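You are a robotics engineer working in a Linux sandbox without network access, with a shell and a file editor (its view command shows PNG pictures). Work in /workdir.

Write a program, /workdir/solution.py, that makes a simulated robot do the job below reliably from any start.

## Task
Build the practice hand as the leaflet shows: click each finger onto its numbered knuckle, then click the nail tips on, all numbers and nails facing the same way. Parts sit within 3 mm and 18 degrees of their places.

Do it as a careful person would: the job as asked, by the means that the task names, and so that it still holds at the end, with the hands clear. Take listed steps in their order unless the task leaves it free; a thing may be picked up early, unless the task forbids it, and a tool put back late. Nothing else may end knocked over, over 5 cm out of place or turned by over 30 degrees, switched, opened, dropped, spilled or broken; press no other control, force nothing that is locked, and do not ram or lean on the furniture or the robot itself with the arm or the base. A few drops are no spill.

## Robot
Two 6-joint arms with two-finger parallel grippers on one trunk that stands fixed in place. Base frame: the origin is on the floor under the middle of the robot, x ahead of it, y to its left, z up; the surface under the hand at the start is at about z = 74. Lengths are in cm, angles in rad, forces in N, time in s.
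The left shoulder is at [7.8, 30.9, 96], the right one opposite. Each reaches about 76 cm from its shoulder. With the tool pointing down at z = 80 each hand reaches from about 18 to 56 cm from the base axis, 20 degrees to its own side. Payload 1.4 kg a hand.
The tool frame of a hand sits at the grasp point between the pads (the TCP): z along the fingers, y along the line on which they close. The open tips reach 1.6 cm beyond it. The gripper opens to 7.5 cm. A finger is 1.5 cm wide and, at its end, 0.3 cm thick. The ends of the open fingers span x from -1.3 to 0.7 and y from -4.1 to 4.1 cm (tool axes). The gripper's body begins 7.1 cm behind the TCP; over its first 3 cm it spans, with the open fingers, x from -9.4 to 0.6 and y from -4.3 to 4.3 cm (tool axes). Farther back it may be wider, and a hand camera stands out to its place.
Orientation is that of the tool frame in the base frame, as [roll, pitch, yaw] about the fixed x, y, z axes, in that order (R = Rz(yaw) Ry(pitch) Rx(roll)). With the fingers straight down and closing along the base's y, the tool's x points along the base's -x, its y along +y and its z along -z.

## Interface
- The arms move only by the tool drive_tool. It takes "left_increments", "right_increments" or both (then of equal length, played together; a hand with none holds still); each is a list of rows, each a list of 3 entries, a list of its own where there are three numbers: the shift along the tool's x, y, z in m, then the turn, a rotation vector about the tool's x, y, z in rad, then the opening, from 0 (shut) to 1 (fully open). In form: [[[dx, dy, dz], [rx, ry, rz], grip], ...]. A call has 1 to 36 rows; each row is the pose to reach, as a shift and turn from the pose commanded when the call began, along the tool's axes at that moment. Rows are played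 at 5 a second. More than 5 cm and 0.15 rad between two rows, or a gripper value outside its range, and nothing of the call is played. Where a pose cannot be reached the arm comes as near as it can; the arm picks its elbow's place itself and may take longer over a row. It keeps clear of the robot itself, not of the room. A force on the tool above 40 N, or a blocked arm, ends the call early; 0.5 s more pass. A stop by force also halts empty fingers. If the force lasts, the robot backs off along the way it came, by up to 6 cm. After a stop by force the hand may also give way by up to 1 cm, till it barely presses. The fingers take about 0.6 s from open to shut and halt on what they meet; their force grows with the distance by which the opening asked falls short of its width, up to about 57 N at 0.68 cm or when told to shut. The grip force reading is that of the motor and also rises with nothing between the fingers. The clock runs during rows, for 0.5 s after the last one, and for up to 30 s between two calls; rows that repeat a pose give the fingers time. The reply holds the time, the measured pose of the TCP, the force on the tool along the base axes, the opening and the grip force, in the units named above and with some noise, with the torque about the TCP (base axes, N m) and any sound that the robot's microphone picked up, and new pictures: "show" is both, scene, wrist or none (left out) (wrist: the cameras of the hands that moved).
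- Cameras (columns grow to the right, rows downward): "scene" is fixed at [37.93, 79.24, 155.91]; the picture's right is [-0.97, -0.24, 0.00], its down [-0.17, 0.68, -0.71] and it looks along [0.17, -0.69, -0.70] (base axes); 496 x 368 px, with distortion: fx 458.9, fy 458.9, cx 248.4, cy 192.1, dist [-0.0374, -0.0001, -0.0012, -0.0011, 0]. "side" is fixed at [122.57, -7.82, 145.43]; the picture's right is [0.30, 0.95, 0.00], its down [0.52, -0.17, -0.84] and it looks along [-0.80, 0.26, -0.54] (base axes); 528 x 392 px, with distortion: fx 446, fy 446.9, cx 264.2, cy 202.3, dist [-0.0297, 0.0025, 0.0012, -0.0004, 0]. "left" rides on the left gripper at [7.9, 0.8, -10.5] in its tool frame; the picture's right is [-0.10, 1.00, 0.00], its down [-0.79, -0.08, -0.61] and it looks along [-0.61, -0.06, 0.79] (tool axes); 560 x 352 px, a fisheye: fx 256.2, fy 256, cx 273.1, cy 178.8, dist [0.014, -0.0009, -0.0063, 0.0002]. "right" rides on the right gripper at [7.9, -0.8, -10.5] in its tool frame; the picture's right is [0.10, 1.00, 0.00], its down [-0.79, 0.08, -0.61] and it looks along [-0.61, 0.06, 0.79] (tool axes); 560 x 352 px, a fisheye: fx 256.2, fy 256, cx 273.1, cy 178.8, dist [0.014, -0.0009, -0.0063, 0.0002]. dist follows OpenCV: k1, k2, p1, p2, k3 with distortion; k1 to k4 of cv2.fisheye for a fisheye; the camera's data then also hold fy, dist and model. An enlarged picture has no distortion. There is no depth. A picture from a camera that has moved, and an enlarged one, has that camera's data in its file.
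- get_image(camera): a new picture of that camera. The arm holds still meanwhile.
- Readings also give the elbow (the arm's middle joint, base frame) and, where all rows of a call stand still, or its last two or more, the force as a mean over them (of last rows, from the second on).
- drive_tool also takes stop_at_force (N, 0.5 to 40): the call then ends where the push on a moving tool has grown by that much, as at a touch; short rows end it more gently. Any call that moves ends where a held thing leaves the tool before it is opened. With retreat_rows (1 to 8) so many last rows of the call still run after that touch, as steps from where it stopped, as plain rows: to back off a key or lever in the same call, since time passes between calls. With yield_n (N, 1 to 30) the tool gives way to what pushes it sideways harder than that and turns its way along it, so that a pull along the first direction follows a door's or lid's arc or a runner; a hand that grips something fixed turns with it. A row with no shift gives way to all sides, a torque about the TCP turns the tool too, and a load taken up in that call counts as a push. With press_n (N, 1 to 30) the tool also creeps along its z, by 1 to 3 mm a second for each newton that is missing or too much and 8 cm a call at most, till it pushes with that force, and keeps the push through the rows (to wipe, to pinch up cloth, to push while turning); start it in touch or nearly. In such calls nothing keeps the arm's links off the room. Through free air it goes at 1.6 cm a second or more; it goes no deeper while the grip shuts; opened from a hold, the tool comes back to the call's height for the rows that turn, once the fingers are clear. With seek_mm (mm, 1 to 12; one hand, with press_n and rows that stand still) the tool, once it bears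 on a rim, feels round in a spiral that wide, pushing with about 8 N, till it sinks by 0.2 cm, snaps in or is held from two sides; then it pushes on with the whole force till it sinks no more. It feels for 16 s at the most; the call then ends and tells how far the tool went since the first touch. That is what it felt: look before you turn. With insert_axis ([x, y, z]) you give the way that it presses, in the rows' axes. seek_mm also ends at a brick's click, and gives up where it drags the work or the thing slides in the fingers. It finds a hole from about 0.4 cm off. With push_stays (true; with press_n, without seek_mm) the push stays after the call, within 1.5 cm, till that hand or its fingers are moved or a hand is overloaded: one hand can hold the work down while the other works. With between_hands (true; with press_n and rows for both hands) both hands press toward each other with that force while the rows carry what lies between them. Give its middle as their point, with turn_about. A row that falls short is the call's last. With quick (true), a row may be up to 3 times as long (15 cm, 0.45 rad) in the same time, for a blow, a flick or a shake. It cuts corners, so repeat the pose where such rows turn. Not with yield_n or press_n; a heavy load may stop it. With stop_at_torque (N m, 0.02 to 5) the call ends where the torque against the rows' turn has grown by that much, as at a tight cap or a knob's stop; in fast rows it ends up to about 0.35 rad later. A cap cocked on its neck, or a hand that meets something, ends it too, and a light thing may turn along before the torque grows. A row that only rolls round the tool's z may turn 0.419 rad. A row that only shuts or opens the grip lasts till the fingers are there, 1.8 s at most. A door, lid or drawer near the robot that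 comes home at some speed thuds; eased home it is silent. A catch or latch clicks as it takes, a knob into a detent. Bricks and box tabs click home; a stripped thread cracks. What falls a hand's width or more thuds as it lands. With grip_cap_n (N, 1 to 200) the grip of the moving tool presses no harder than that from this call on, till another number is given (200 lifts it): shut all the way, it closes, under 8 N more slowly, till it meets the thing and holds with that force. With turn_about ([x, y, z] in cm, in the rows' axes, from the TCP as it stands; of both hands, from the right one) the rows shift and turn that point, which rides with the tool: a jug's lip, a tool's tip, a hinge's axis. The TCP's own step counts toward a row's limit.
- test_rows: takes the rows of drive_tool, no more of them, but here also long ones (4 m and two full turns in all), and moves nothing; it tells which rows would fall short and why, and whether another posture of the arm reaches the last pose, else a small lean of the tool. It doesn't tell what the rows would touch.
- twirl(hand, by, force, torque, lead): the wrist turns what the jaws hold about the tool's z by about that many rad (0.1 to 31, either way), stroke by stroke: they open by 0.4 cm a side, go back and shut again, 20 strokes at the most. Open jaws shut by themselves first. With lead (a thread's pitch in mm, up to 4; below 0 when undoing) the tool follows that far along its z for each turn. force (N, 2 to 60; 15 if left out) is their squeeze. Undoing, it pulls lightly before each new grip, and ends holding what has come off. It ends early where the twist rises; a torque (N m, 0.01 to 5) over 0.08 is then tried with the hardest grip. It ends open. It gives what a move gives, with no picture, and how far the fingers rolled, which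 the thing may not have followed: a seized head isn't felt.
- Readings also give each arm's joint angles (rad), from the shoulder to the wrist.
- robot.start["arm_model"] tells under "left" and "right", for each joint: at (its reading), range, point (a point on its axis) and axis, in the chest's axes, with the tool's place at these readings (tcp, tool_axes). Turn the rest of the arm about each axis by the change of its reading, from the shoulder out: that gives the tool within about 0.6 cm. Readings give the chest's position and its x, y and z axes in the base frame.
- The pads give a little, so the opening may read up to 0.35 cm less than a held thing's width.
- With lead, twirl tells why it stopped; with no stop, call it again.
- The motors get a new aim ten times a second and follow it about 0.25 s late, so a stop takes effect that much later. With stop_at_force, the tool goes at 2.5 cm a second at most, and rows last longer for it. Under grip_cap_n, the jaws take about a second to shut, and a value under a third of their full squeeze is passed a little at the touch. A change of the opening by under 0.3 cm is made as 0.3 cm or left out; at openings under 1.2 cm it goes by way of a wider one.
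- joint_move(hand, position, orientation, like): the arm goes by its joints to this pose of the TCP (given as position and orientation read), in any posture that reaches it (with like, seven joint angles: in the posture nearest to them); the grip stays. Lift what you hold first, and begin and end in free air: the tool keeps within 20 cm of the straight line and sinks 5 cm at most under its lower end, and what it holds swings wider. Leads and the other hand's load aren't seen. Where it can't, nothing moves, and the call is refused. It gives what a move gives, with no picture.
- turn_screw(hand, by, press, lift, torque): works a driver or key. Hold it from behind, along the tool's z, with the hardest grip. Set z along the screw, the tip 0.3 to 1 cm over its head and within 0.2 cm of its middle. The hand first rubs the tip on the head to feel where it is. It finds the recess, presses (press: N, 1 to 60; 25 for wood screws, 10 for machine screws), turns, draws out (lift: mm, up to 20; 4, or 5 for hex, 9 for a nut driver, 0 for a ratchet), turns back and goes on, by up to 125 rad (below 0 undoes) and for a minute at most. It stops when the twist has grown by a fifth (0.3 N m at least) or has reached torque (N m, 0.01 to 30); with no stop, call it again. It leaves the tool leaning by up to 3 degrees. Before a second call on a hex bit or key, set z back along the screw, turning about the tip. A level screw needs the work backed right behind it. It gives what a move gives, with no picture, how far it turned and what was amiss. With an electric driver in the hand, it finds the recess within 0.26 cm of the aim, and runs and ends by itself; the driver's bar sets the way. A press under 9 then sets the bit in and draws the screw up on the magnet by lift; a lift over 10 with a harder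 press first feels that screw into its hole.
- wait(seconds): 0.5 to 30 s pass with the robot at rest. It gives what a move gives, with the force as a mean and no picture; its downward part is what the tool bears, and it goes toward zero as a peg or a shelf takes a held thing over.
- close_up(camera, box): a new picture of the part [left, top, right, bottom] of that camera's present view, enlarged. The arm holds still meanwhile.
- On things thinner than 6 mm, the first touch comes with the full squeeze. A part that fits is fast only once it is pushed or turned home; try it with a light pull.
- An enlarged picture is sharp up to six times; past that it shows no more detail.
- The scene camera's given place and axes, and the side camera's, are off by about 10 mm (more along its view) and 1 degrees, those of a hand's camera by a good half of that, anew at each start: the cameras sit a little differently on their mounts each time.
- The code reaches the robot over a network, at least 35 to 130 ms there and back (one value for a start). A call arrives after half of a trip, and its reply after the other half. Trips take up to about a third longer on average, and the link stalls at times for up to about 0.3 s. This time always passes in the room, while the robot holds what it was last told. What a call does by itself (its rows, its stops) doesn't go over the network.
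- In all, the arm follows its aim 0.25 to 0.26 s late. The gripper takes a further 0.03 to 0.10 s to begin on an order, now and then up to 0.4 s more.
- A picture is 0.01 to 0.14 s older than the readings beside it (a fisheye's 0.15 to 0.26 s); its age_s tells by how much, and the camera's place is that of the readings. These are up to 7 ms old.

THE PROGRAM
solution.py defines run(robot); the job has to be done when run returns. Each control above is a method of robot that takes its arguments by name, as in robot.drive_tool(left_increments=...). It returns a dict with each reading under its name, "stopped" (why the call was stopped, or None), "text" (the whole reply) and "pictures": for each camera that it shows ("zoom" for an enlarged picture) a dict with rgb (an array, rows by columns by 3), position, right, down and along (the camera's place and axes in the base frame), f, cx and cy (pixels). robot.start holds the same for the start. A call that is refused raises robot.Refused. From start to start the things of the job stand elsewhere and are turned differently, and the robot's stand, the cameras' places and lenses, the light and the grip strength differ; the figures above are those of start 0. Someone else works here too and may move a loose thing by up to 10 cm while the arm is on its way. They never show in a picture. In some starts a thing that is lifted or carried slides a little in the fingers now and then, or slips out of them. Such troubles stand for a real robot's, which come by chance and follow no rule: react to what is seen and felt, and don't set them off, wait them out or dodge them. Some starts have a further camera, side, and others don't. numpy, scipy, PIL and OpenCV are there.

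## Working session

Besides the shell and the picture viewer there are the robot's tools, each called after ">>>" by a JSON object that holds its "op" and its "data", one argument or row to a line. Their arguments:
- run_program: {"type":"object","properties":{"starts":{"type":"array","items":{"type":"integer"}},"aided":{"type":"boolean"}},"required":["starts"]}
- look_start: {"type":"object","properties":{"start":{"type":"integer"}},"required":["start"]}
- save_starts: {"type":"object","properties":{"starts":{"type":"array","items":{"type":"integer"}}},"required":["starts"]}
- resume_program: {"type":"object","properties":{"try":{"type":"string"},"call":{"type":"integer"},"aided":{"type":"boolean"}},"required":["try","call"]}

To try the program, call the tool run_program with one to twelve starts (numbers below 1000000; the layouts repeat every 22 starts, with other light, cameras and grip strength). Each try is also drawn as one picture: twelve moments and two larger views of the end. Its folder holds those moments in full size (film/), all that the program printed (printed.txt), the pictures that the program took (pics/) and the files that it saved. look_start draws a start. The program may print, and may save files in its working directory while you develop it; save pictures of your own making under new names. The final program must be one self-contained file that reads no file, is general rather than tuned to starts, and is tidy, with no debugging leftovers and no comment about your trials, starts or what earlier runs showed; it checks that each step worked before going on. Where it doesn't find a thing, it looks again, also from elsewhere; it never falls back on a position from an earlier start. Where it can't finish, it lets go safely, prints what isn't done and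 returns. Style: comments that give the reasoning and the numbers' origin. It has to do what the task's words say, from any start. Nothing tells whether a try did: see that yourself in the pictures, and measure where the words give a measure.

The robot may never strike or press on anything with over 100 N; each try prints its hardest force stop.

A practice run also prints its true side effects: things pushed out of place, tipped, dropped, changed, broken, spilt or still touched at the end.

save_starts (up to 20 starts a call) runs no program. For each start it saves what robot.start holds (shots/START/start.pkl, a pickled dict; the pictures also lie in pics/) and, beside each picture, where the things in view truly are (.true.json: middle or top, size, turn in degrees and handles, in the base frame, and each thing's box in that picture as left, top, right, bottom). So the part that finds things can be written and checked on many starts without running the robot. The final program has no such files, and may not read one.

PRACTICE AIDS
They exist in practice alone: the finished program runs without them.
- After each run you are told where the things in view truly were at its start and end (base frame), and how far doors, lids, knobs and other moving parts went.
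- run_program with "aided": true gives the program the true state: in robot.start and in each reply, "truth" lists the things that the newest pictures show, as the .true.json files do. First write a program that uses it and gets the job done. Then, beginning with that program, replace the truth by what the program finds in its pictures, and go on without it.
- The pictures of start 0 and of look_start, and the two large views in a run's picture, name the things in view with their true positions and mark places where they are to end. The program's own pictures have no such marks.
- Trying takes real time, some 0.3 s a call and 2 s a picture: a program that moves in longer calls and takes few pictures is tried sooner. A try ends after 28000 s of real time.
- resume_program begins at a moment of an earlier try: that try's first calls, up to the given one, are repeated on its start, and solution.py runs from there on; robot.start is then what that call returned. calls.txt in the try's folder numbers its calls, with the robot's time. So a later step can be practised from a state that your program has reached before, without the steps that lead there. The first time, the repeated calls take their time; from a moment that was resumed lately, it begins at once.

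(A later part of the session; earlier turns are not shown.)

View /workdir/pics/m_scene.png

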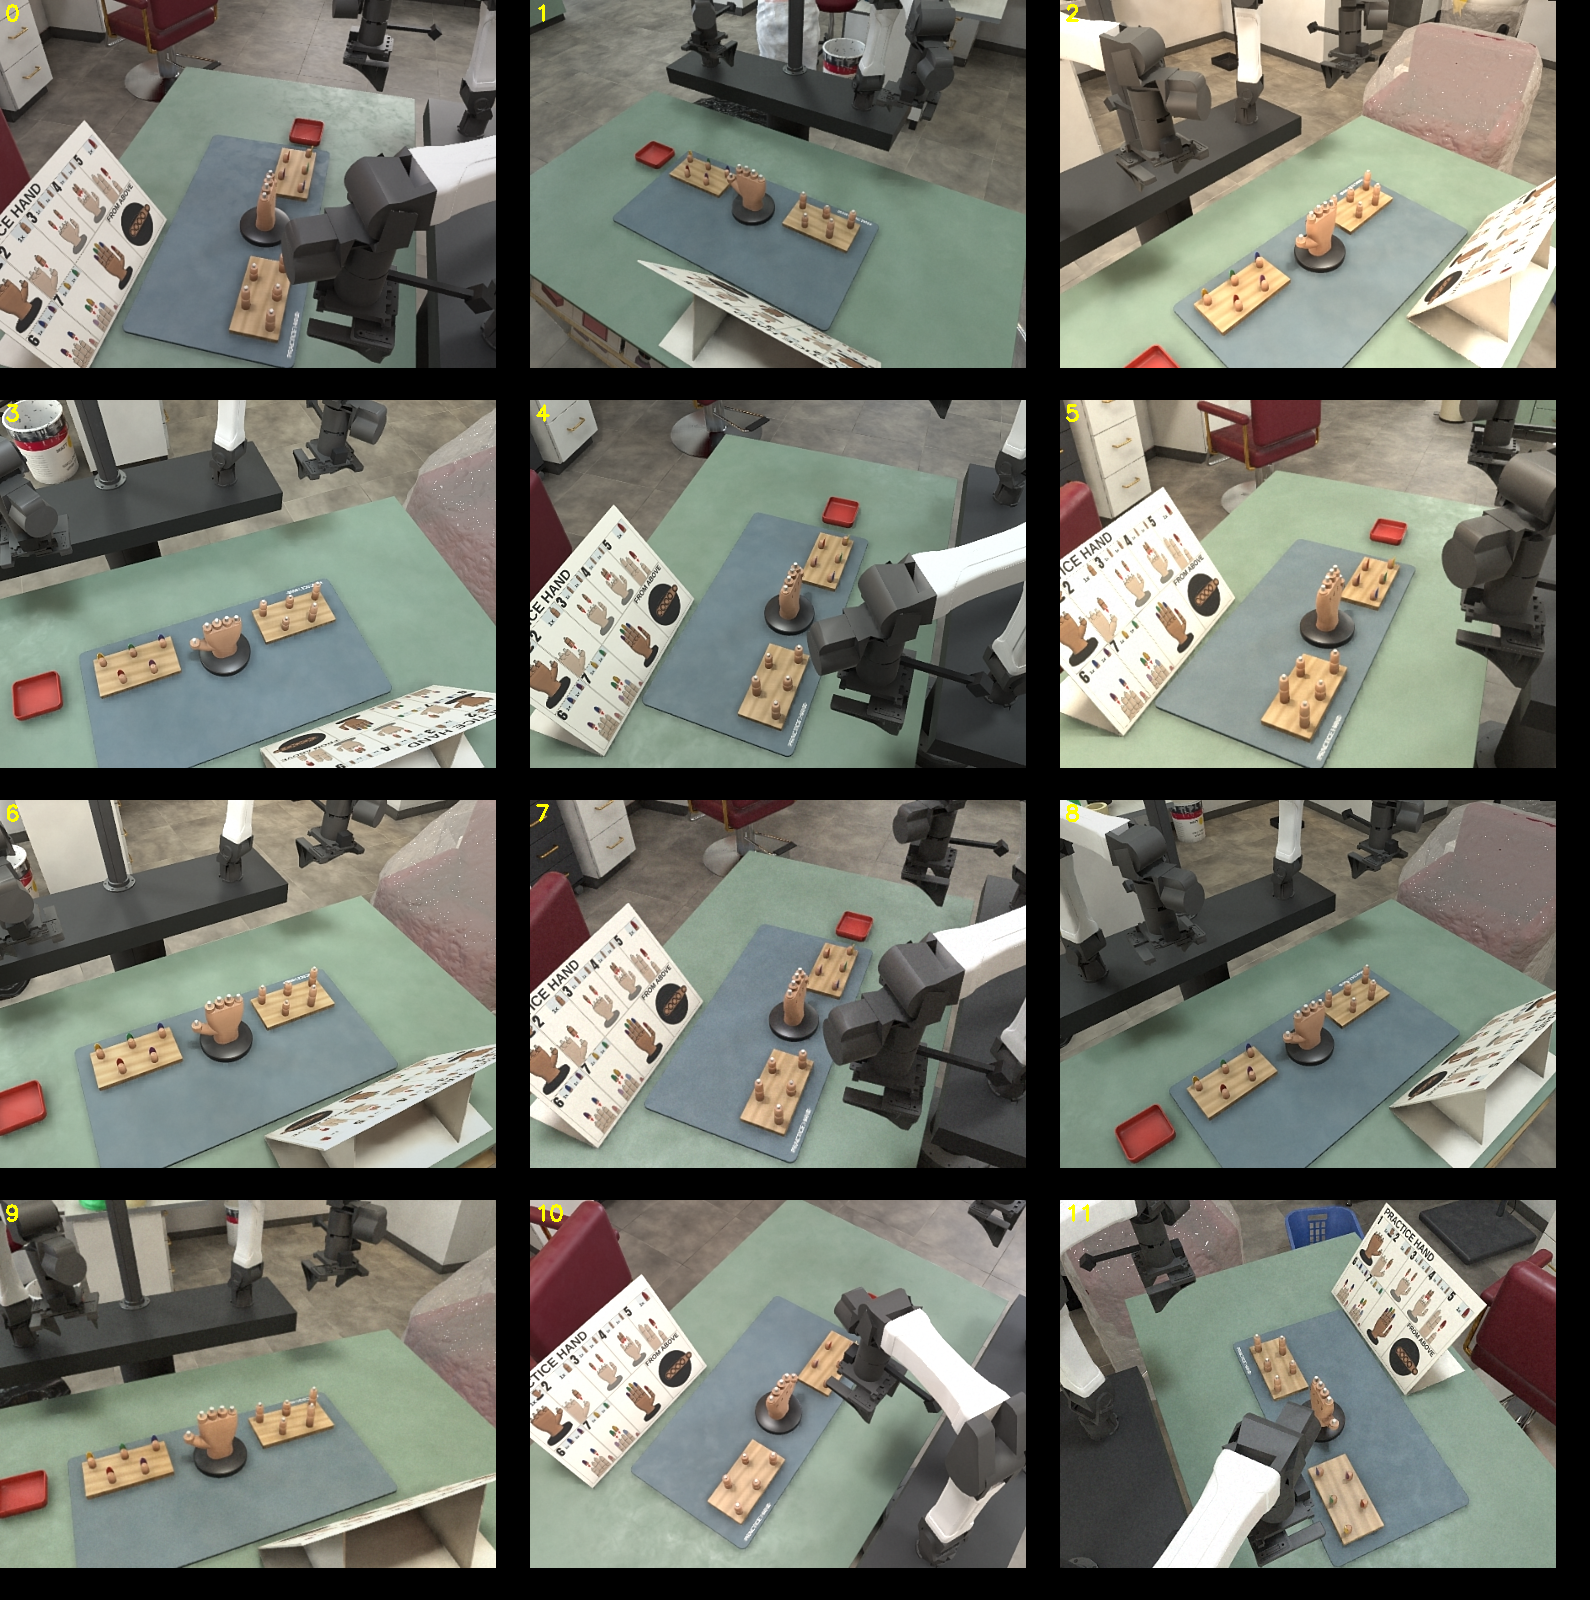

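View /workdir/pics/m_side.png

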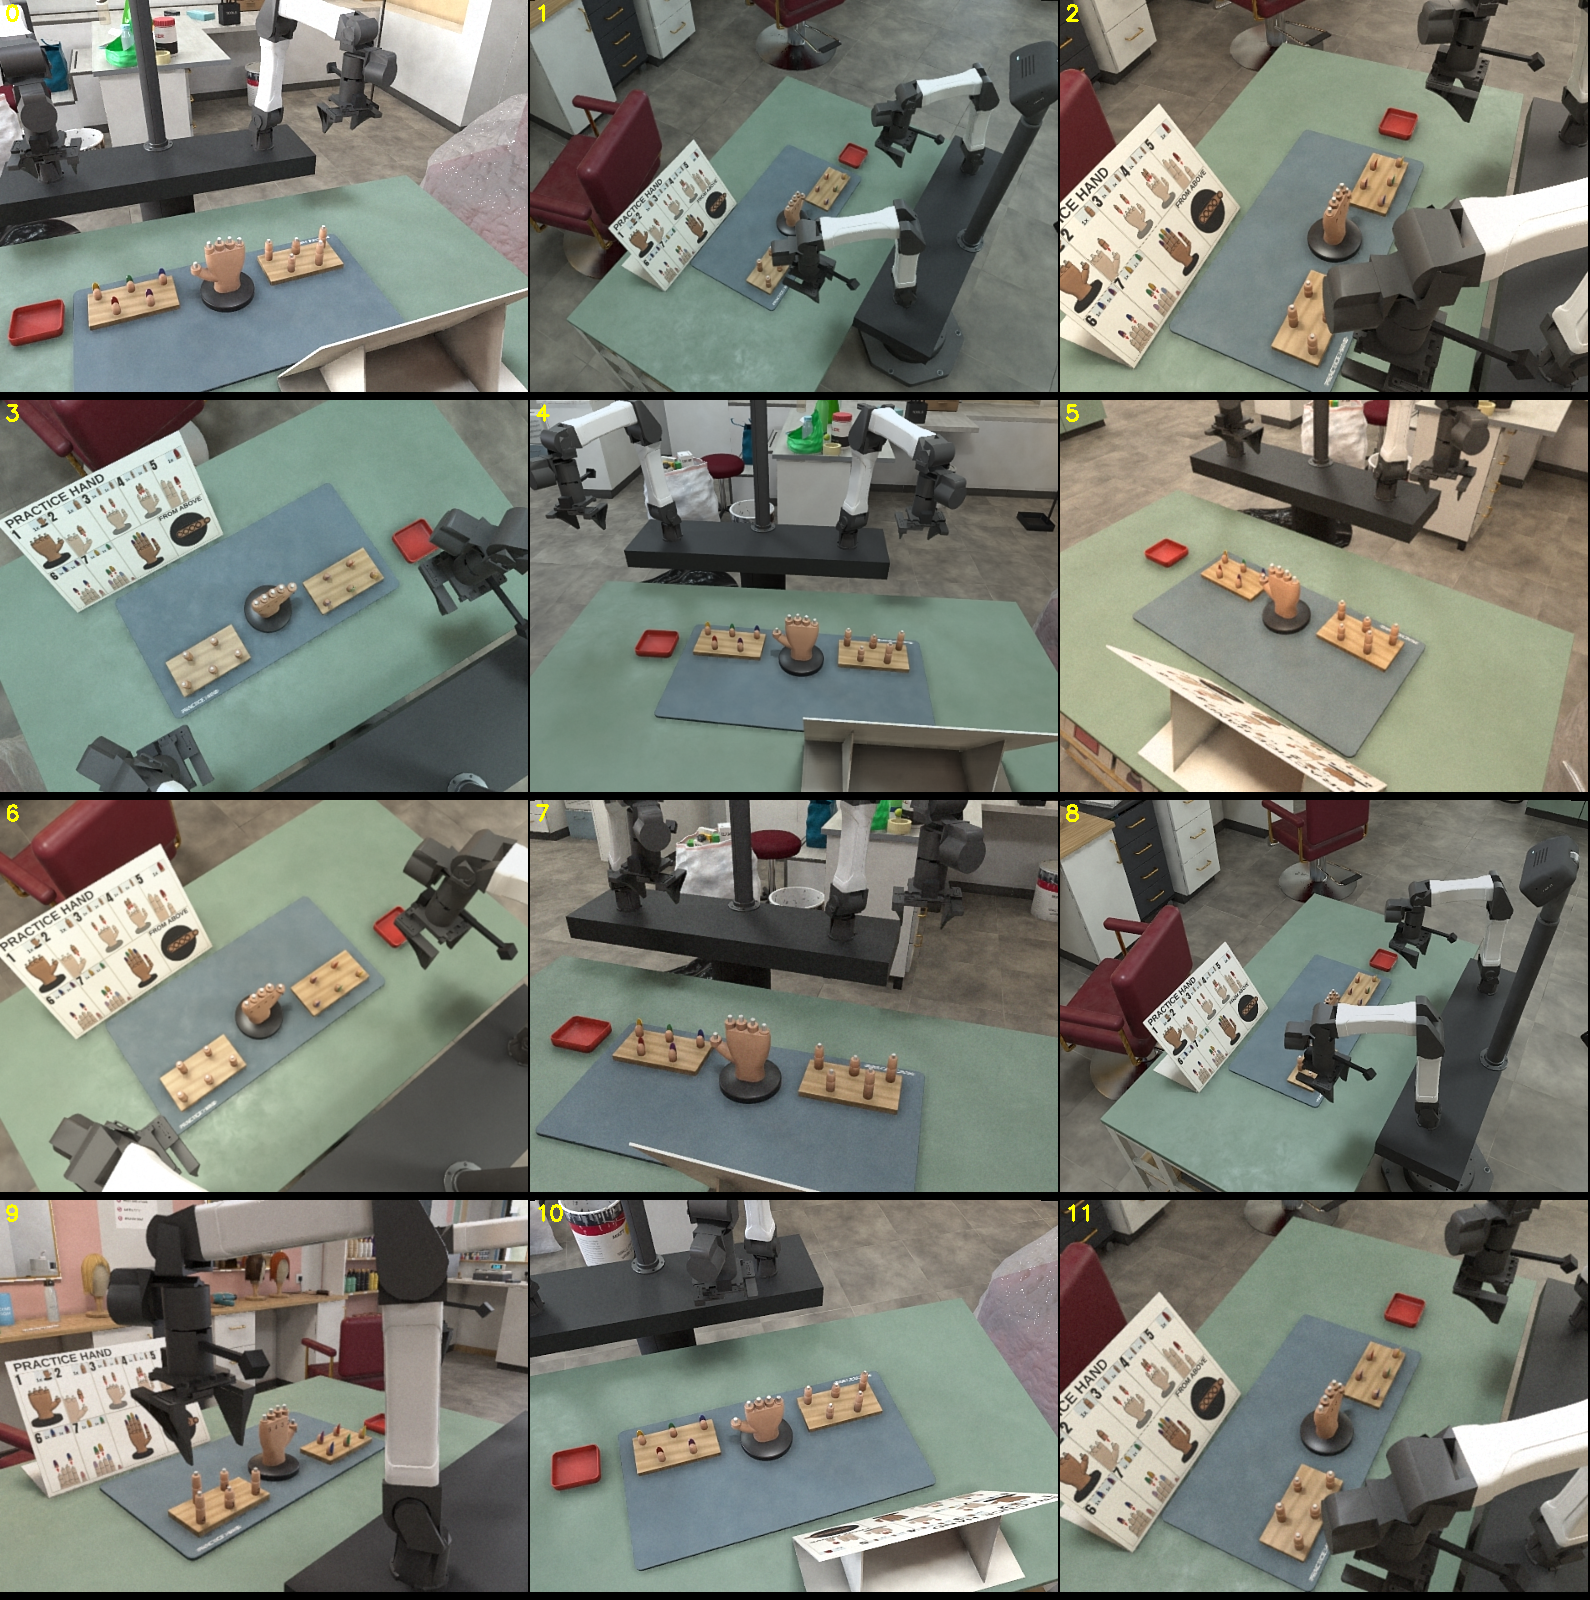

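```bash
cd /workdir; python3 -c "
import pickle, json, glob, numpy as np
for i in range(40):
    s=pickle.load(open(f'shots/{i}/start.pkl','rb'))
    T={}
    for f in glob.glob(f'shots/{i}/pics/*.true.json'):
        for t in json.load(open(f))['things']: T[t['name']]=t
    h=T['practice hand stand']; a=np.radians(h['yaw']+90); R=np.array([[np.cos(a),-np.sin(a)],[np.sin(a),np.cos(a)]])
    print(i,h['centre'],h['yaw'],h['size'],list(s['pictures']), s['left_position'], s['right_position'], T.get('scrap tray',{}).get('centre'))
    if i<22: print('      ',' '.join(n.replace('practice ','').split()[0]+str(np.round(R.T@(np.array(T[n]['centre'][:2])-h['centre'][:2]),1)) for n in sorted(T) if 'tray' not in n))
"
```

```text
0 [51.9, 6.1, 82.5] -89.0 [13.5, 12.0, 15.5] ['scene', 'right', 'left', 'side'] [28.54, 43.13, 100.44] [31.39, -23.81, 100.65] [48.5, -32.5, 75.2]
       blue[ -6.3 -12.3] finger[-3.6 19.8] green[ -6.2 -19.3] nail[ -3.4 -19.2] hand[0. 0.] index[-6.4 12.7] little[-0.8 16.2] middle[-0.8 23.2] ring[-6.4 26.7] thumb[-6.4 19.7] purple[ -0.7 -15.8] red[ -0.6 -22.8] yellow[ -6.3 -26.3]
1 [52.7, 16.6, 82.5] -90.0 [13.5, 12.0, 15.5] ['scene', 'right', 'left', 'side'] [25.15, 47.46, 100.77] [25.47, -9.64, 100.75] [48.5, -22.5, 75.2]
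       blue[ -6.4 -12.2] finger[-3.4 19.8] green[ -6.5 -19.2] nail[ -3.6 -19.2] hand[0. 0.] index[-6.2 12.8] little[-0.6 16.3] middle[-0.6 23.3] ring[-6.1 26.8] thumb[-6.2 19.8] purple[ -0.8 -15.7] red[ -0.9 -22.7] yellow[ -6.5 -26.2]
2 [51.1, 10.6, 82.5] -92.0 [13.5, 12.0, 15.5] ['scene', 'right', 'left', 'side'] [27.2, 45.02, 100.48] [30.58, -13.05, 100.67] [48.5, -32.5, 75.2]
       blue[ -6.4 -12.2] finger[-3.6 19.8] green[ -6.3 -19.2] nail[ -3.5 -19.2] hand[5.  0.8] hand[0. 0.] index[-6.4 12.8] little[-0.8 16.3] middle[-0.8 23.3] ring[-6.3 26.8] thumb[-6.4 19.8] purple[ -0.8 -15.7] red[ -0.7 -22.7] yellow[ -6.4 -26.2]
3 [52.0, 14.2, 82.5] -89.0 [13.5, 12.0, 15.5] ['scene', 'right', 'left', 'side'] [26.31, 46.78, 100.61] [29.78, -14.98, 100.67] [48.5, -27.5, 75.2]
       blue[ -6.3 -12.3] finger[-3.5 19.8] green[ -6.3 -19.3] nail[ -3.5 -19.2] hand[0. 0.] index[-6.3 12.7] little[-0.7 16.2] middle[-0.7 23.2] ring[-6.3 26.7] thumb[-6.3 19.7] purple[ -0.8 -15.8] red[ -0.8 -22.8] yellow[ -6.4 -26.3]
4 [51.3, 16.9, 82.5] -92.0 [13.5, 12.0, 15.5] ['scene', 'right', 'left', 'side'] [25.01, 47.68, 100.55] [27.3, -44.83, 100.47] [48.5, -22.5, 75.2]
       blue[ -6.3 -12.3] finger[-3.6 19.7] green[ -6.2 -19.3] hand[0. 0.] index[-6.3 12.7] little[-0.8 16.2] middle[-0.7 23.2] ring[-6.3 26.7] thumb[-6.4 19.7] purple[ -0.7 -15.7] red[ -0.6 -22.7] yellow[ -6.2 -26.3]
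5 [56.1, 27.3, 82.5] -93.0 [13.5, 12.0, 15.5] ['scene', 'right', 'left', 'side'] [21.49, 50.73, 100.49] [26.55, -5.94, 100.67] [53.5, -17.5, 75.2]
       blue[ -6.3 -12.3] finger[-3.6 19.6] green[ -6.2 -19.4] nail[ -3.4 -19.3] hand[0. 0.] index[-6.4 12.7] little[-0.7 16.2] middle[-0.8 23.2] ring[-6.4 26.7] thumb[-6.3 19.7] purple[ -0.7 -15.8] red[ -0.6 -22.8] yellow[ -6.2 -26.4]
6 [51.4, 7.0, 82.5] -92.0 [13.5, 12.0, 15.5] ['scene', 'right', 'left', 'side'] [28.12, 43.33, 100.47] [31.72, -23.41, 100.68] [48.5, -37.5, 75.2]
       blue[ -6.3 -12.3] finger[-3.6 19.7] green[ -6.3 -19.3] nail[ -3.4 -19.3] hand[0. 0.] index[-6.3 12.7] little[-0.8 16.2] middle[-0.8 23.2] ring[-6.4 26.7] thumb[-6.4 19.7] purple[ -0.8 -15.7] red[ -0.7 -22.7] yellow[ -6.3 -26.3]
7 [51.7, 22.0, 82.5] -88.0 [13.5, 12.0, 15.5] ['scene', 'right', 'left', 'side'] [23.29, 49.44, 100.48] [26.9, -5.26, 100.72] [48.5, -17.5, 75.2]
       blue[ -6.4 -12.2] finger[-3.4 19.7] green[ -6.5 -19.2] nail[ -3.7 -19.3] hand[0. 0.] index[-6.3 12.7] little[-0.6 16.2] middle[-0.6 23.2] ring[-6.2 26.7] thumb[-6.2 19.7] purple[ -0.9 -15.8] red[ -0.9 -22.8] yellow[ -6.5 -26.2]
8 [52.0, 2.7, 82.5] -88.0 [13.5, 12.0, 15.5] ['scene', 'right', 'left', 'side'] [29.28, 41.49, 100.49] [28.77, -17.17, 100.68] [48.5, -37.5, 75.2]
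       blue[ -6.3 -12.2] finger[-3.4 19.7] green[ -6.4 -19.2] nail[ -3.6 -19.2] hand[5.  0.7] hand[0. 0.] index[-6.3 12.8] little[-0.6 16.2] middle[-0.6 23.2] ring[-6.2 26.7] thumb[-6.2 19.7] purple[ -0.8 -15.8] red[ -0.8 -22.8] yellow[ -6.4 -26.2]
9 [52.0, 8.8, 82.5] -88.0 [13.5, 12.0, 15.5] ['scene', 'right', 'left', 'side'] [27.94, 44.27, 100.49] [29.27, -15.22, 100.73] [48.5, -32.5, 75.2]
       blue[ -6.3 -12.3] finger[-3.5 19.7] green[ -6.4 -19.3] nail[ -3.6 -19.3] hand[0. 0.] index[-6.3 12.7] little[-0.6 16.2] middle[-0.7 23.2] ring[-6.3 26.7] thumb[-6.3 19.7] purple[ -0.8 -15.8] red[ -0.8 -22.8] yellow[ -6.4 -26.3]
10 [51.4, 18.8, 82.5] -87.0 [13.5, 12.0, 15.5] ['scene', 'right', 'left', 'side'] [29.41, 16.07, 100.66] [27.7, -43.98, 100.29] [48.5, -22.5, 75.2]
       blue[ -6.4 -12.2] finger[-3.4 19.8] green[ -6.5 -19.2] nail[ -3.6 -19.1] hand[5.  0.7] hand[0. 0.] index[-6.2 12.8] little[-0.6 16.3] middle[-0.6 23.3] ring[-6.1 26.9] thumb[-6.2 19.9] purple[ -0.8 -15.7] red[ -0.9 -22.7] yellow[ -6.5 -26.2]
11 [52.0, 16.4, 82.5] -91.0 [13.5, 12.0, 15.5] ['scene', 'right', 'left', 'side'] [25.5, 47.56, 100.63] [25.92, -8.93, 100.67] [48.5, -27.5, 75.2]
       blue[ -6.4 -12.2] finger[-3.4 19.7] green[ -6.4 -19.2] nail[ -3.5 -19.3] hand[0. 0.] index[-6.2 12.8] little[-0.6 16.3] middle[-0.6 23.3] ring[-6.2 26.8] thumb[-6.2 19.8] purple[ -0.7 -15.7] red[ -0.8 -22.7] yellow[ -6.3 -26.2]
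12 [47.3, 8.2, 82.5] -89.0 [13.5, 12.0, 15.5] ['scene', 'right', 'left', 'side'] [28.19, 43.79, 100.39] [30.26, -13.77, 100.62] [43.5, -32.5, 75.2]
       blue[ -6.5 -12.2] finger[-3.4 19.8] green[ -6.5 -19.2] nail[ -3.7 -19.2] hand[5.  0.7] hand[0. 0.] index[-6.2 12.8] little[-0.6 16.2] middle[-0.5 23.2] ring[-6.1 26.8] thumb[-6.2 19.8] purple[ -0.9 -15.8] red[ -1.  -22.8] yellow[ -6.7 -26.2]
13 [51.7, 17.2, 82.5] -89.0 [13.5, 12.0, 15.5] ['scene', 'right', 'left', 'side'] [25.08, 47.71, 100.55] [25.74, -9.57, 100.65] [48.5, -22.5, 75.2]
       blue[ -6.4 -12.2] finger[-3.4 19.8] green[ -6.4 -19.2] nail[ -3.6 -19.2] hand[0. 0.] index[-6.2 12.8] little[-0.5 16.2] middle[-0.5 23.2] ring[-6.  26.8] thumb[-6.2 19.8] purple[ -0.9 -15.8] red[ -0.9 -22.8] yellow[ -6.6 -26.2]
14 [47.0, 11.1, 82.5] -92.0 [13.5, 12.0, 15.5] ['scene', 'right', 'left', 'side'] [30.16, 14.53, 100.67] [29.01, -15.91, 100.61] [43.5, -32.5, 75.2]
       blue[ -6.4 -12.3] finger[-3.6 19.7] green[ -6.3 -19.3] nail[ -3.4 -19.3] hand[5.  0.7] hand[0. 0.] index[-6.3 12.7] little[-0.8 16.2] middle[-0.7 23.2] ring[-6.3 26.7] thumb[-6.4 19.7] purple[ -0.7 -15.8] red[ -0.7 -22.8] yellow[ -6.3 -26.3]
15 [46.4, 11.2, 82.5] -91.0 [13.5, 12.0, 15.5] ['scene', 'right', 'left', 'side'] [27.28, 45.33, 100.54] [28.65, -16.98, 100.64] [43.5, -32.5, 75.2]
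       blue[ -6.3 -12.3] finger[-3.5 19.6] green[ -6.3 -19.3] nail[ -3.5 -19.4] hand[5.  0.7] hand[0. 0.] index[-6.3 12.7] little[-0.8 16.2] middle[-0.8 23.2] ring[-6.4 26.7] thumb[-6.3 19.7] purple[ -0.7 -15.8] red[ -0.7 -22.8] yellow[ -6.2 -26.3]
16 [51.8, 19.2, 82.5] -89.0 [13.5, 12.0, 15.5] ['scene', 'right', 'left', 'side'] [24.23, 48.35, 100.71] [25.64, -9.27, 100.71] [48.5, -22.5, 75.2]
       blue[ -6.3 -12.3] finger[-3.7 19.8] green[ -6.2 -19.3] nail[ -3.4 -19.2] hand[0. 0.] index[-6.5 12.7] little[-0.8 16.2] middle[-0.9 23.2] ring[-6.5 26.7] thumb[-6.5 19.7] purple[ -0.7 -15.8] red[ -0.6 -22.8] yellow[ -6.3 -26.3]
17 [51.3, 3.5, 82.5] -90.0 [13.5, 12.0, 15.5] ['scene', 'right', 'left', 'side'] [29.05, 41.77, 100.47] [28.49, -17.04, 100.57] [48.5, -37.5, 75.2]
       blue[ -6.4 -12.2] finger[-3.5 19.8] green[ -6.5 -19.2] nail[ -3.6 -19.2] hand[5.  0.8] hand[0. 0.] index[-6.3 12.8] little[-0.7 16.3] middle[-0.7 23.3] ring[-6.2 26.8] thumb[-6.3 19.8] purple[ -0.8 -15.7] red[ -0.9 -22.7] yellow[ -6.5 -26.2]
18 [51.9, 12.0, 82.5] -90.0 [13.5, 12.0, 15.5] ['scene', 'right', 'left', 'side'] [26.93, 45.81, 100.57] [30.57, -13.78, 100.67] [48.5, -27.5, 75.2]
       blue[ -6.3 -12.2] finger[-3.6 19.8] green[ -6.3 -19.2] nail[ -3.4 -19.2] hand[0. 0.] index[-6.3 12.8] little[-0.8 16.3] middle[-0.8 23.3] ring[-6.4 26.8] thumb[-6.4 19.8] purple[ -0.7 -15.7] red[ -0.7 -22.7] yellow[ -6.3 -26.2]
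19 [47.0, 13.3, 82.5] -92.0 [13.5, 12.0, 15.5] ['scene', 'right', 'left', 'side'] [26.26, 46.12, 100.75] [30.4, -13.53, 100.66] [43.5, -27.5, 75.2]
       blue[ -6.3 -12.2] finger[-3.6 19.8] green[ -6.2 -19.2] nail[ -3.3 -19.2] hand[5.1 0.8] hand[0. 0.] index[-6.3 12.7] little[-0.8 16.3] middle[-0.8 23.3] ring[-6.4 26.7] thumb[-6.4 19.7] purple[ -0.7 -15.7] red[ -0.6 -22.7] yellow[ -6.2 -26.2]
20 [51.2, 16.7, 82.5] -90.0 [13.5, 12.0, 15.5] ['scene', 'right', 'left', 'side'] [25.15, 47.63, 100.71] [26.01, -8.69, 100.67] [48.5, -22.5, 75.2]
       blue[ -6.4 -12.3] finger[-3.4 19.7] green[ -6.4 -19.3] nail[ -3.5 -19.3] hand[0. 0.] index[-6.2 12.7] little[-0.6 16.2] middle[-0.6 23.2] ring[-6.2 26.7] thumb[-6.2 19.7] purple[ -0.8 -15.8] red[ -0.8 -22.8] yellow[ -6.4 -26.3]
21 [47.2, 11.4, 82.5] -89.0 [13.5, 12.0, 15.5] ['scene', 'right', 'left', 'side'] [27.18, 45.43, 100.49] [29.36, -15.54, 100.67] [43.5, -27.5, 75.2]
       blue[ -6.3 -12.3] finger[-3.6 19.8] green[ -6.2 -19.3] nail[ -3.4 -19.2] hand[5.  0.8] hand[0. 0.] index[-6.3 12.7] little[-0.7 16.2] middle[-0.8 23.2] ring[-6.3 26.7] thumb[-6.4 19.7] purple[ -0.7 -15.8] red[ -0.6 -22.8] yellow[ -6.3 -26.3]
22 [51.9, 6.1, 82.5] -89.0 [13.5, 12.0, 15.5] ['scene', 'right', 'left', 'side'] [28.43, 43.06, 100.47] [31.56, -23.56, 100.66] [48.5, -32.5, 75.2]
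23 [52.7, 16.6, 82.5] -90.0 [13.5, 12.0, 15.5] ['scene', 'right', 'left', 'side'] [25.38, 47.71, 100.49] [25.98, -8.75, 100.66] [48.5, -22.5, 75.2]
24 [51.1, 10.6, 82.5] -92.0 [13.5, 12.0, 15.5] ['scene', 'right', 'left', 'side'] [27.16, 45.03, 100.42] [24.54, -12.62, 103.59] [48.5, -32.5, 75.2]
25 [52.0, 14.2, 82.5] -89.0 [13.5, 12.0, 15.5] ['scene', 'right', 'left', 'side'] [26.31, 46.8, 100.6] [25.5, -10.11, 100.63] [48.5, -27.5, 75.2]
26 [51.3, 16.9, 82.5] -92.0 [13.5, 12.0, 15.5] ['scene', 'right', 'left', 'side'] [25.18, 47.91, 102.57] [25.52, -10.06, 100.59] [48.5, -22.5, 75.2]
27 [56.1, 27.3, 82.5] -93.0 [13.5, 12.0, 15.5] ['scene', 'right', 'left', 'side'] [32.01, 23.28, 100.67] [27.18, -1.3, 100.63] [53.5, -17.5, 75.2]
28 [51.4, 7.0, 82.5] -92.0 [13.5, 12.0, 15.5] ['scene', 'right', 'left', 'side'] [28.19, 43.38, 100.5] [30.3, -15.02, 101.05] [48.5, -37.5, 75.2]
29 [51.7, 22.0, 82.5] -88.0 [13.5, 12.0, 15.5] ['scene', 'right', 'left', 'side'] [23.29, 49.45, 100.51] [26.81, -4.66, 100.75] [48.5, -17.5, 75.2]
30 [52.0, 2.7, 82.5] -88.0 [13.5, 12.0, 15.5] ['scene', 'right', 'left', 'side'] [29.39, 41.55, 100.42] [31.64, -23.48, 100.65] [48.5, -37.5, 75.2]
31 [52.0, 8.8, 82.5] -88.0 [13.5, 12.0, 15.5] ['scene', 'right', 'left', 'side'] [27.9, 44.42, 100.52] [28.3, -16.99, 100.73] [48.5, -32.5, 75.2]
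32 [51.4, 18.8, 82.5] -87.0 [13.5, 12.0, 15.5] ['scene', 'right', 'left', 'side'] [24.44, 48.34, 100.54] [27.65, -43.95, 100.29] [48.5, -22.5, 75.2]
33 [52.0, 16.4, 82.5] -91.0 [13.5, 12.0, 15.5] ['scene', 'right', 'left', 'side'] [25.48, 47.67, 100.55] [30.65, -13.51, 100.69] [48.5, -27.5, 75.2]
34 [47.3, 8.2, 82.5] -89.0 [13.5, 12.0, 15.5] ['scene', 'right', 'left', 'side'] [28.04, 43.69, 100.36] [32.03, -22.95, 100.68] [43.5, -32.5, 75.2]
35 [51.7, 17.2, 82.5] -89.0 [13.5, 12.0, 15.5] ['scene', 'right', 'left', 'side'] [25.1, 47.74, 100.49] [30.31, -13.93, 100.68] [48.5, -22.5, 75.2]
36 [47.0, 11.1, 82.5] -92.0 [13.5, 12.0, 15.5] ['scene', 'right', 'left', 'side'] [27.04, 45.01, 100.48] [30.61, -13.27, 100.63] [43.5, -32.5, 75.2]
37 [46.4, 11.2, 82.5] -91.0 [13.5, 12.0, 15.5] ['scene', 'right', 'left', 'side'] [27.26, 45.29, 100.51] [27.87, -17.87, 100.67] [43.5, -32.5, 75.2]
38 [51.8, 19.2, 82.5] -89.0 [13.5, 12.0, 15.5] ['scene', 'right', 'left', 'side'] [24.67, 48.83, 100.47] [26.61, -5.94, 100.72] [48.5, -22.5, 75.2]
39 [51.3, 3.5, 82.5] -90.0 [13.5, 12.0, 15.5] ['scene', 'right', 'left', 'side'] [28.95, 41.81, 100.42] [33.55, -24.95, 100.66] [48.5, -37.5, 75.2]
```

```bash
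cd /workdir; cat > solution.py <<'EOF'
import numpy as np, cv2
def run(robot):
    def cu(cam, box, name):
        r = robot.close_up(camera=cam, box=box)
        p = r['pictures']['zoom']
        print(name, r['text'][:300], {k:(v if k!='rgb' else v.shape) for k,v in p.items()}, r['time'] if 'time' in r else None)
        cv2.imwrite(name+'.png', p['rgb'][:,:,::-1])
    cu('side',[0,30,230,215],'leaf')
    cu('side',[0,70,115,160],'leaf1')
    cu('side',[100,30,225,130],'leaf2')
    cu('side',[40,130,140,215],'leaf3')
    cu('side',[110,90,225,180],'leaf4')
    cu('side',[230,170,310,235],'stand')
    cu('side',[160,220,255,300],'fingers')
    cu('side',[295,145,390,220],'nails')
    cu('scene',[185,205,260,280],'stand_s')
    cu('scene',[85,225,190,300],'nails_s')
    cu('scene',[245,175,345,250],'fingers_s')
    cu('left',[0,150,150,260],'left_z')
    cu('right',[300,130,500,260],'right_z')
EOF
```

```text
(no output)
```

>>> {"op": "run_program", "data": {
  "starts": [3],
  "aided": true
}}

```text
start 3: the program ran to its end; ended at 1 s after 13 calls; force stops 0; side effects: none; picture: runs/003_start3/film.png
truly, at the start (base frame, cm): practice hand stand middle [52.0, 14.2, 82.5], turned -89.0 degrees; practice thumb middle [45.4, 33.8, 78.4], turned -89.0 degrees; red nail tip middle [51.6, -8.6, 78.0], turned -89.0 degrees; practice index finger middle [45.5, 26.8, 79.1], turned -89.0 degrees; blue nail tip middle [45.9, 1.8, 78.0], turned -89.0 degrees; practice middle finger middle [50.9, 37.4, 79.6], turned -89.0 degrees; yellow nail tip middle [46.1, -12.2, 78.0], turned -89.0 degrees; practice ring finger middle [45.2, 40.8, 79.3], turned -89.0 degrees; green nail tip middle [46.0, -5.2, 78.0], turned -89.0 degrees; practice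 little finger middle [51.0, 30.4, 78.6], turned -89.0 degrees; purple nail tip middle [51.5, -1.6, 78.0], turned -89.0 degrees; nail peg block middle [48.8, -5.1, 75.8], turned -89.0 degrees; scrap tray middle [48.5, -27.5, 75.2], turned -90.0 degrees; finger peg block middle [48.2, 33.9, 76.0], turned -89.0 degrees
truly, at the end (base frame, cm): practice hand stand middle [52.0, 14.2, 82.5], turned -89.0 degrees; practice thumb middle [45.4, 33.8, 78.4], turned -89.0 degrees; red nail tip middle [51.6, -8.6, 78.0], turned -89.0 degrees; practice index finger middle [45.5, 26.8, 79.1], turned -89.0 degrees; blue nail tip middle [45.9, 1.8, 78.0], turned -89.0 degrees; practice middle finger middle [50.9, 37.4, 79.6], turned -89.0 degrees; yellow nail tip middle [46.1, -12.2, 78.0], turned -89.0 degrees; practice ring finger middle [45.2, 40.8, 79.3], turned -89.0 degrees; green nail tip middle [46.0, -5.2, 78.0], turned -89.0 degrees; practice little finger middle [51.0, 30.4, 78.6], turned -89.0 degrees; purple nail tip middle [51.5, -1.6, 78.0], turned -89.0 degrees; nail peg block middle [48.8, -5.1, 75.8], turned -89.0 degrees; scrap tray middle [48.5, -27.5, 75.2], turned -90.0 degrees; finger peg block middle [48.2, 33.9, 76.0], turned -89.0 degrees
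6.05 times; it has an f, cx and cy of its own {'position': array([ 31.11,  27.26, 184.06]), 'right': array([-0.5079, -0.8614,  0.    ]), 'down': array([-0.8375,  0.4938, -0.2338]), 'along': array([ 0.2014, -0.1188, -0.9723]), 'f': 2693.8, 'cx': 228.8, 'cy': 195.2, 'age_s': 0.046, 'rgb': (393, 528, 3)} None
fingers 4.91 times; it has an f, cx and cy of its own {'position': array([ 31.11,  27.26, 184.06]), 'right': array([-0.5079, -0.8614,  0.    ]), 'down': array([-0.8375,  0.4938, -0.2338]), 'along': array([ 0.2014, -0.1188, -0.9723]), 'f': 2183.6, 'cx': 542.8, 'cy': -86.5, 'age_s': 0.02, 'rgb': (393, 528, 3)} None
nails 5.23 times; it has an f, cx and cy of its own {'position': array([ 31.11,  27.26, 184.06]), 'right': array([-0.5079, -0.8614,  0.    ]), 'down': array([-0.8375,  0.4938, -0.2338]), 'along': array([ 0.2014, -0.1188, -0.9723]), 'f': 2329.0, 'cx': -147.1, 'cy': 300.4, 'age_s': 0.036, 'rgb': (393, 528, 3)} None
stand_s 4.90 times; it has an f, cx and cy of its own {'position': array([100.89,   3.8 , 167.51]), 'right': array([0.3391, 0.9407, 0.    ]), 'down': array([ 0.7687, -0.2771, -0.5765]), 'along': array([-0.5423,  0.1955, -0.8171]), 'f': 2201.1, 'cx': 375.2, 'cy': -63.5, 'age_s': 0.047, 'rgb': (369, 496, 3)} None
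nails_s 4.68 times; it has an f, cx and cy of its own {'position': array([100.89,   3.8 , 167.51]), 'right': array([0.3391, 0.9407, 0.    ]), 'down': array([ 0.7687, -0.2771, -0.5765]), 'along': array([-0.5423,  0.1955, -0.8171]), 'f': 2099.2, 'cx': 769.0, 'cy': -147.1, 'age_s': 0.03, 'rgb': (369, 496, 3)} None
fingers_s 4.90 times; it has an f, cx and cy of its own {'position': array([100.89,   3.8 , 167.51]), 'right': array([0.3391, 0.9407, 0.    ]), 'down': array([ 0.7687, -0.2771, -0.5765]), 'along': array([-0.5423,  0.1955, -0.8171]), 'f': 2201.1, 'cx': 18.5, 'cy': 83.6, 'age_s': 0.014, 'rgb': (369, 496, 3)} None
left_z 1.57 times; it has an f, cx and cy of its own {'position': array([ 18.38,  47.22, 111.  ]), 'right': array([0.0943, 0.9954, 0.0175]), 'down': array([ 0.7876, -0.0853,  0.6102]), 'along': array([ 0.6089, -0.0438, -0.792 ]), 'f': 401.6, 'cx': 769.2, 'cy': 203.4, 'age_s': 0.213, 'rgb': (560, 560, 3)} None
right_z 1.87 times; it has an f, cx and cy of its own {'position': array([ 21.93, -15.91, 111.02]), 'right': array([-0.1004,  0.9949,  0.0098]), 'down': array([0.7865, 0.0734, 0.6131]), 'along': array([ 0.6093,  0.0693, -0.7899]), 'f': 480.2, 'cx': -51.0, 'cy': 233.9, 'age_s': 0.231, 'rgb': (560, 560, 3)} None
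```

```bash
cd /workdir; ls -R runs/003_start3 | head -60; cat runs/003_start3/calls.txt; cat > mont.py <<'EOF'
import sys, cv2, numpy as np
def mont(files, out, cols=3, scale=1.0, labels=True):
    ims=[cv2.imread(f) if isinstance(f,str) else f for f in files]
    ims=[cv2.resize(i,None,fx=scale,fy=scale,interpolation=cv2.INTER_CUBIC if scale>1 else cv2.INTER_AREA) for i in ims]
    H=max(i.shape[0] for i in ims); W=max(i.shape[1] for i in ims)
    rows=(len(ims)+cols-1)//cols
    M=np.zeros((rows*H,cols*W,3),np.uint8)
    for k,i in enumerate(ims):
        r,c=divmod(k,cols); M[r*H:r*H+i.shape[0],c*W:c*W+i.shape[1]]=i
        if labels and isinstance(files[k],str): cv2.putText(M,files[k].split('/')[-1][:-4],(c*W+3,r*H+14),0,0.5,(0,255,255),1)
    cv2.imwrite(out,M)
if __name__=='__main__':
    mont(sys.argv[4:],sys.argv[1],int(sys.argv[2]),float(sys.argv[3]))
EOF
cd runs/003_start3; D=$(dirname $(find . -name leaf1.png)); python3 ../../mont.py /workdir/pics/a.png 2 1.4 $D/leaf.png $D/leaf1.png $D/leaf2.png $D/leaf3.png $D/leaf4.png;  python3 ../../mont.py /workdir/pics/b.png 3 1 $D/stand.png $D/fingers.png $D/nails.png $D/stand_s.png $D/fingers_s.png $D/nails_s.png $D/left_z.png $D/right_z.png
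```

```text
runs/003_start3:
calls.txt
film
film.png
fingers.png
fingers_s.png
leaf.png
leaf1.png
leaf2.png
leaf3.png
leaf4.png
left_z.png
nails.png
nails_s.png
pics
printed.txt
right_z.png
solution.py
stand.png
stand_s.png

runs/003_start3/film:
00_0s.png
01_0s.png
02_0s.png
03_0s.png
04_0s.png
05_0s.png
06_1s.png
07_1s.png
08_1s.png
09_1s.png
10_1s.png
11_1s.png

runs/003_start3/pics:
000_left.json
000_left.png
000_right.json
000_right.png
000_scene.json
000_scene.png
000_side.json
000_side.png
001_zoom.json
001_zoom.png
002_zoom.json
002_zoom.png
003_zoom.json
003_zoom.png
004_zoom.json
004_zoom.png
005_zoom.json
005_zoom.png
006_zoom.json
006_zoom.png
007_zoom.json
007_zoom.png
008_zoom.json
008_zoom.png
1 0.0 s close_up
2 0.1 s close_up
3 0.1 s close_up
4 0.2 s close_up
5 0.2 s close_up
6 0.3 s close_up
7 0.3 s close_up
8 0.4 s close_up
9 0.4 s close_up
10 0.5 s close_up
11 0.5 s close_up
12 0.6 s close_up
13 0.6 s close_up
```

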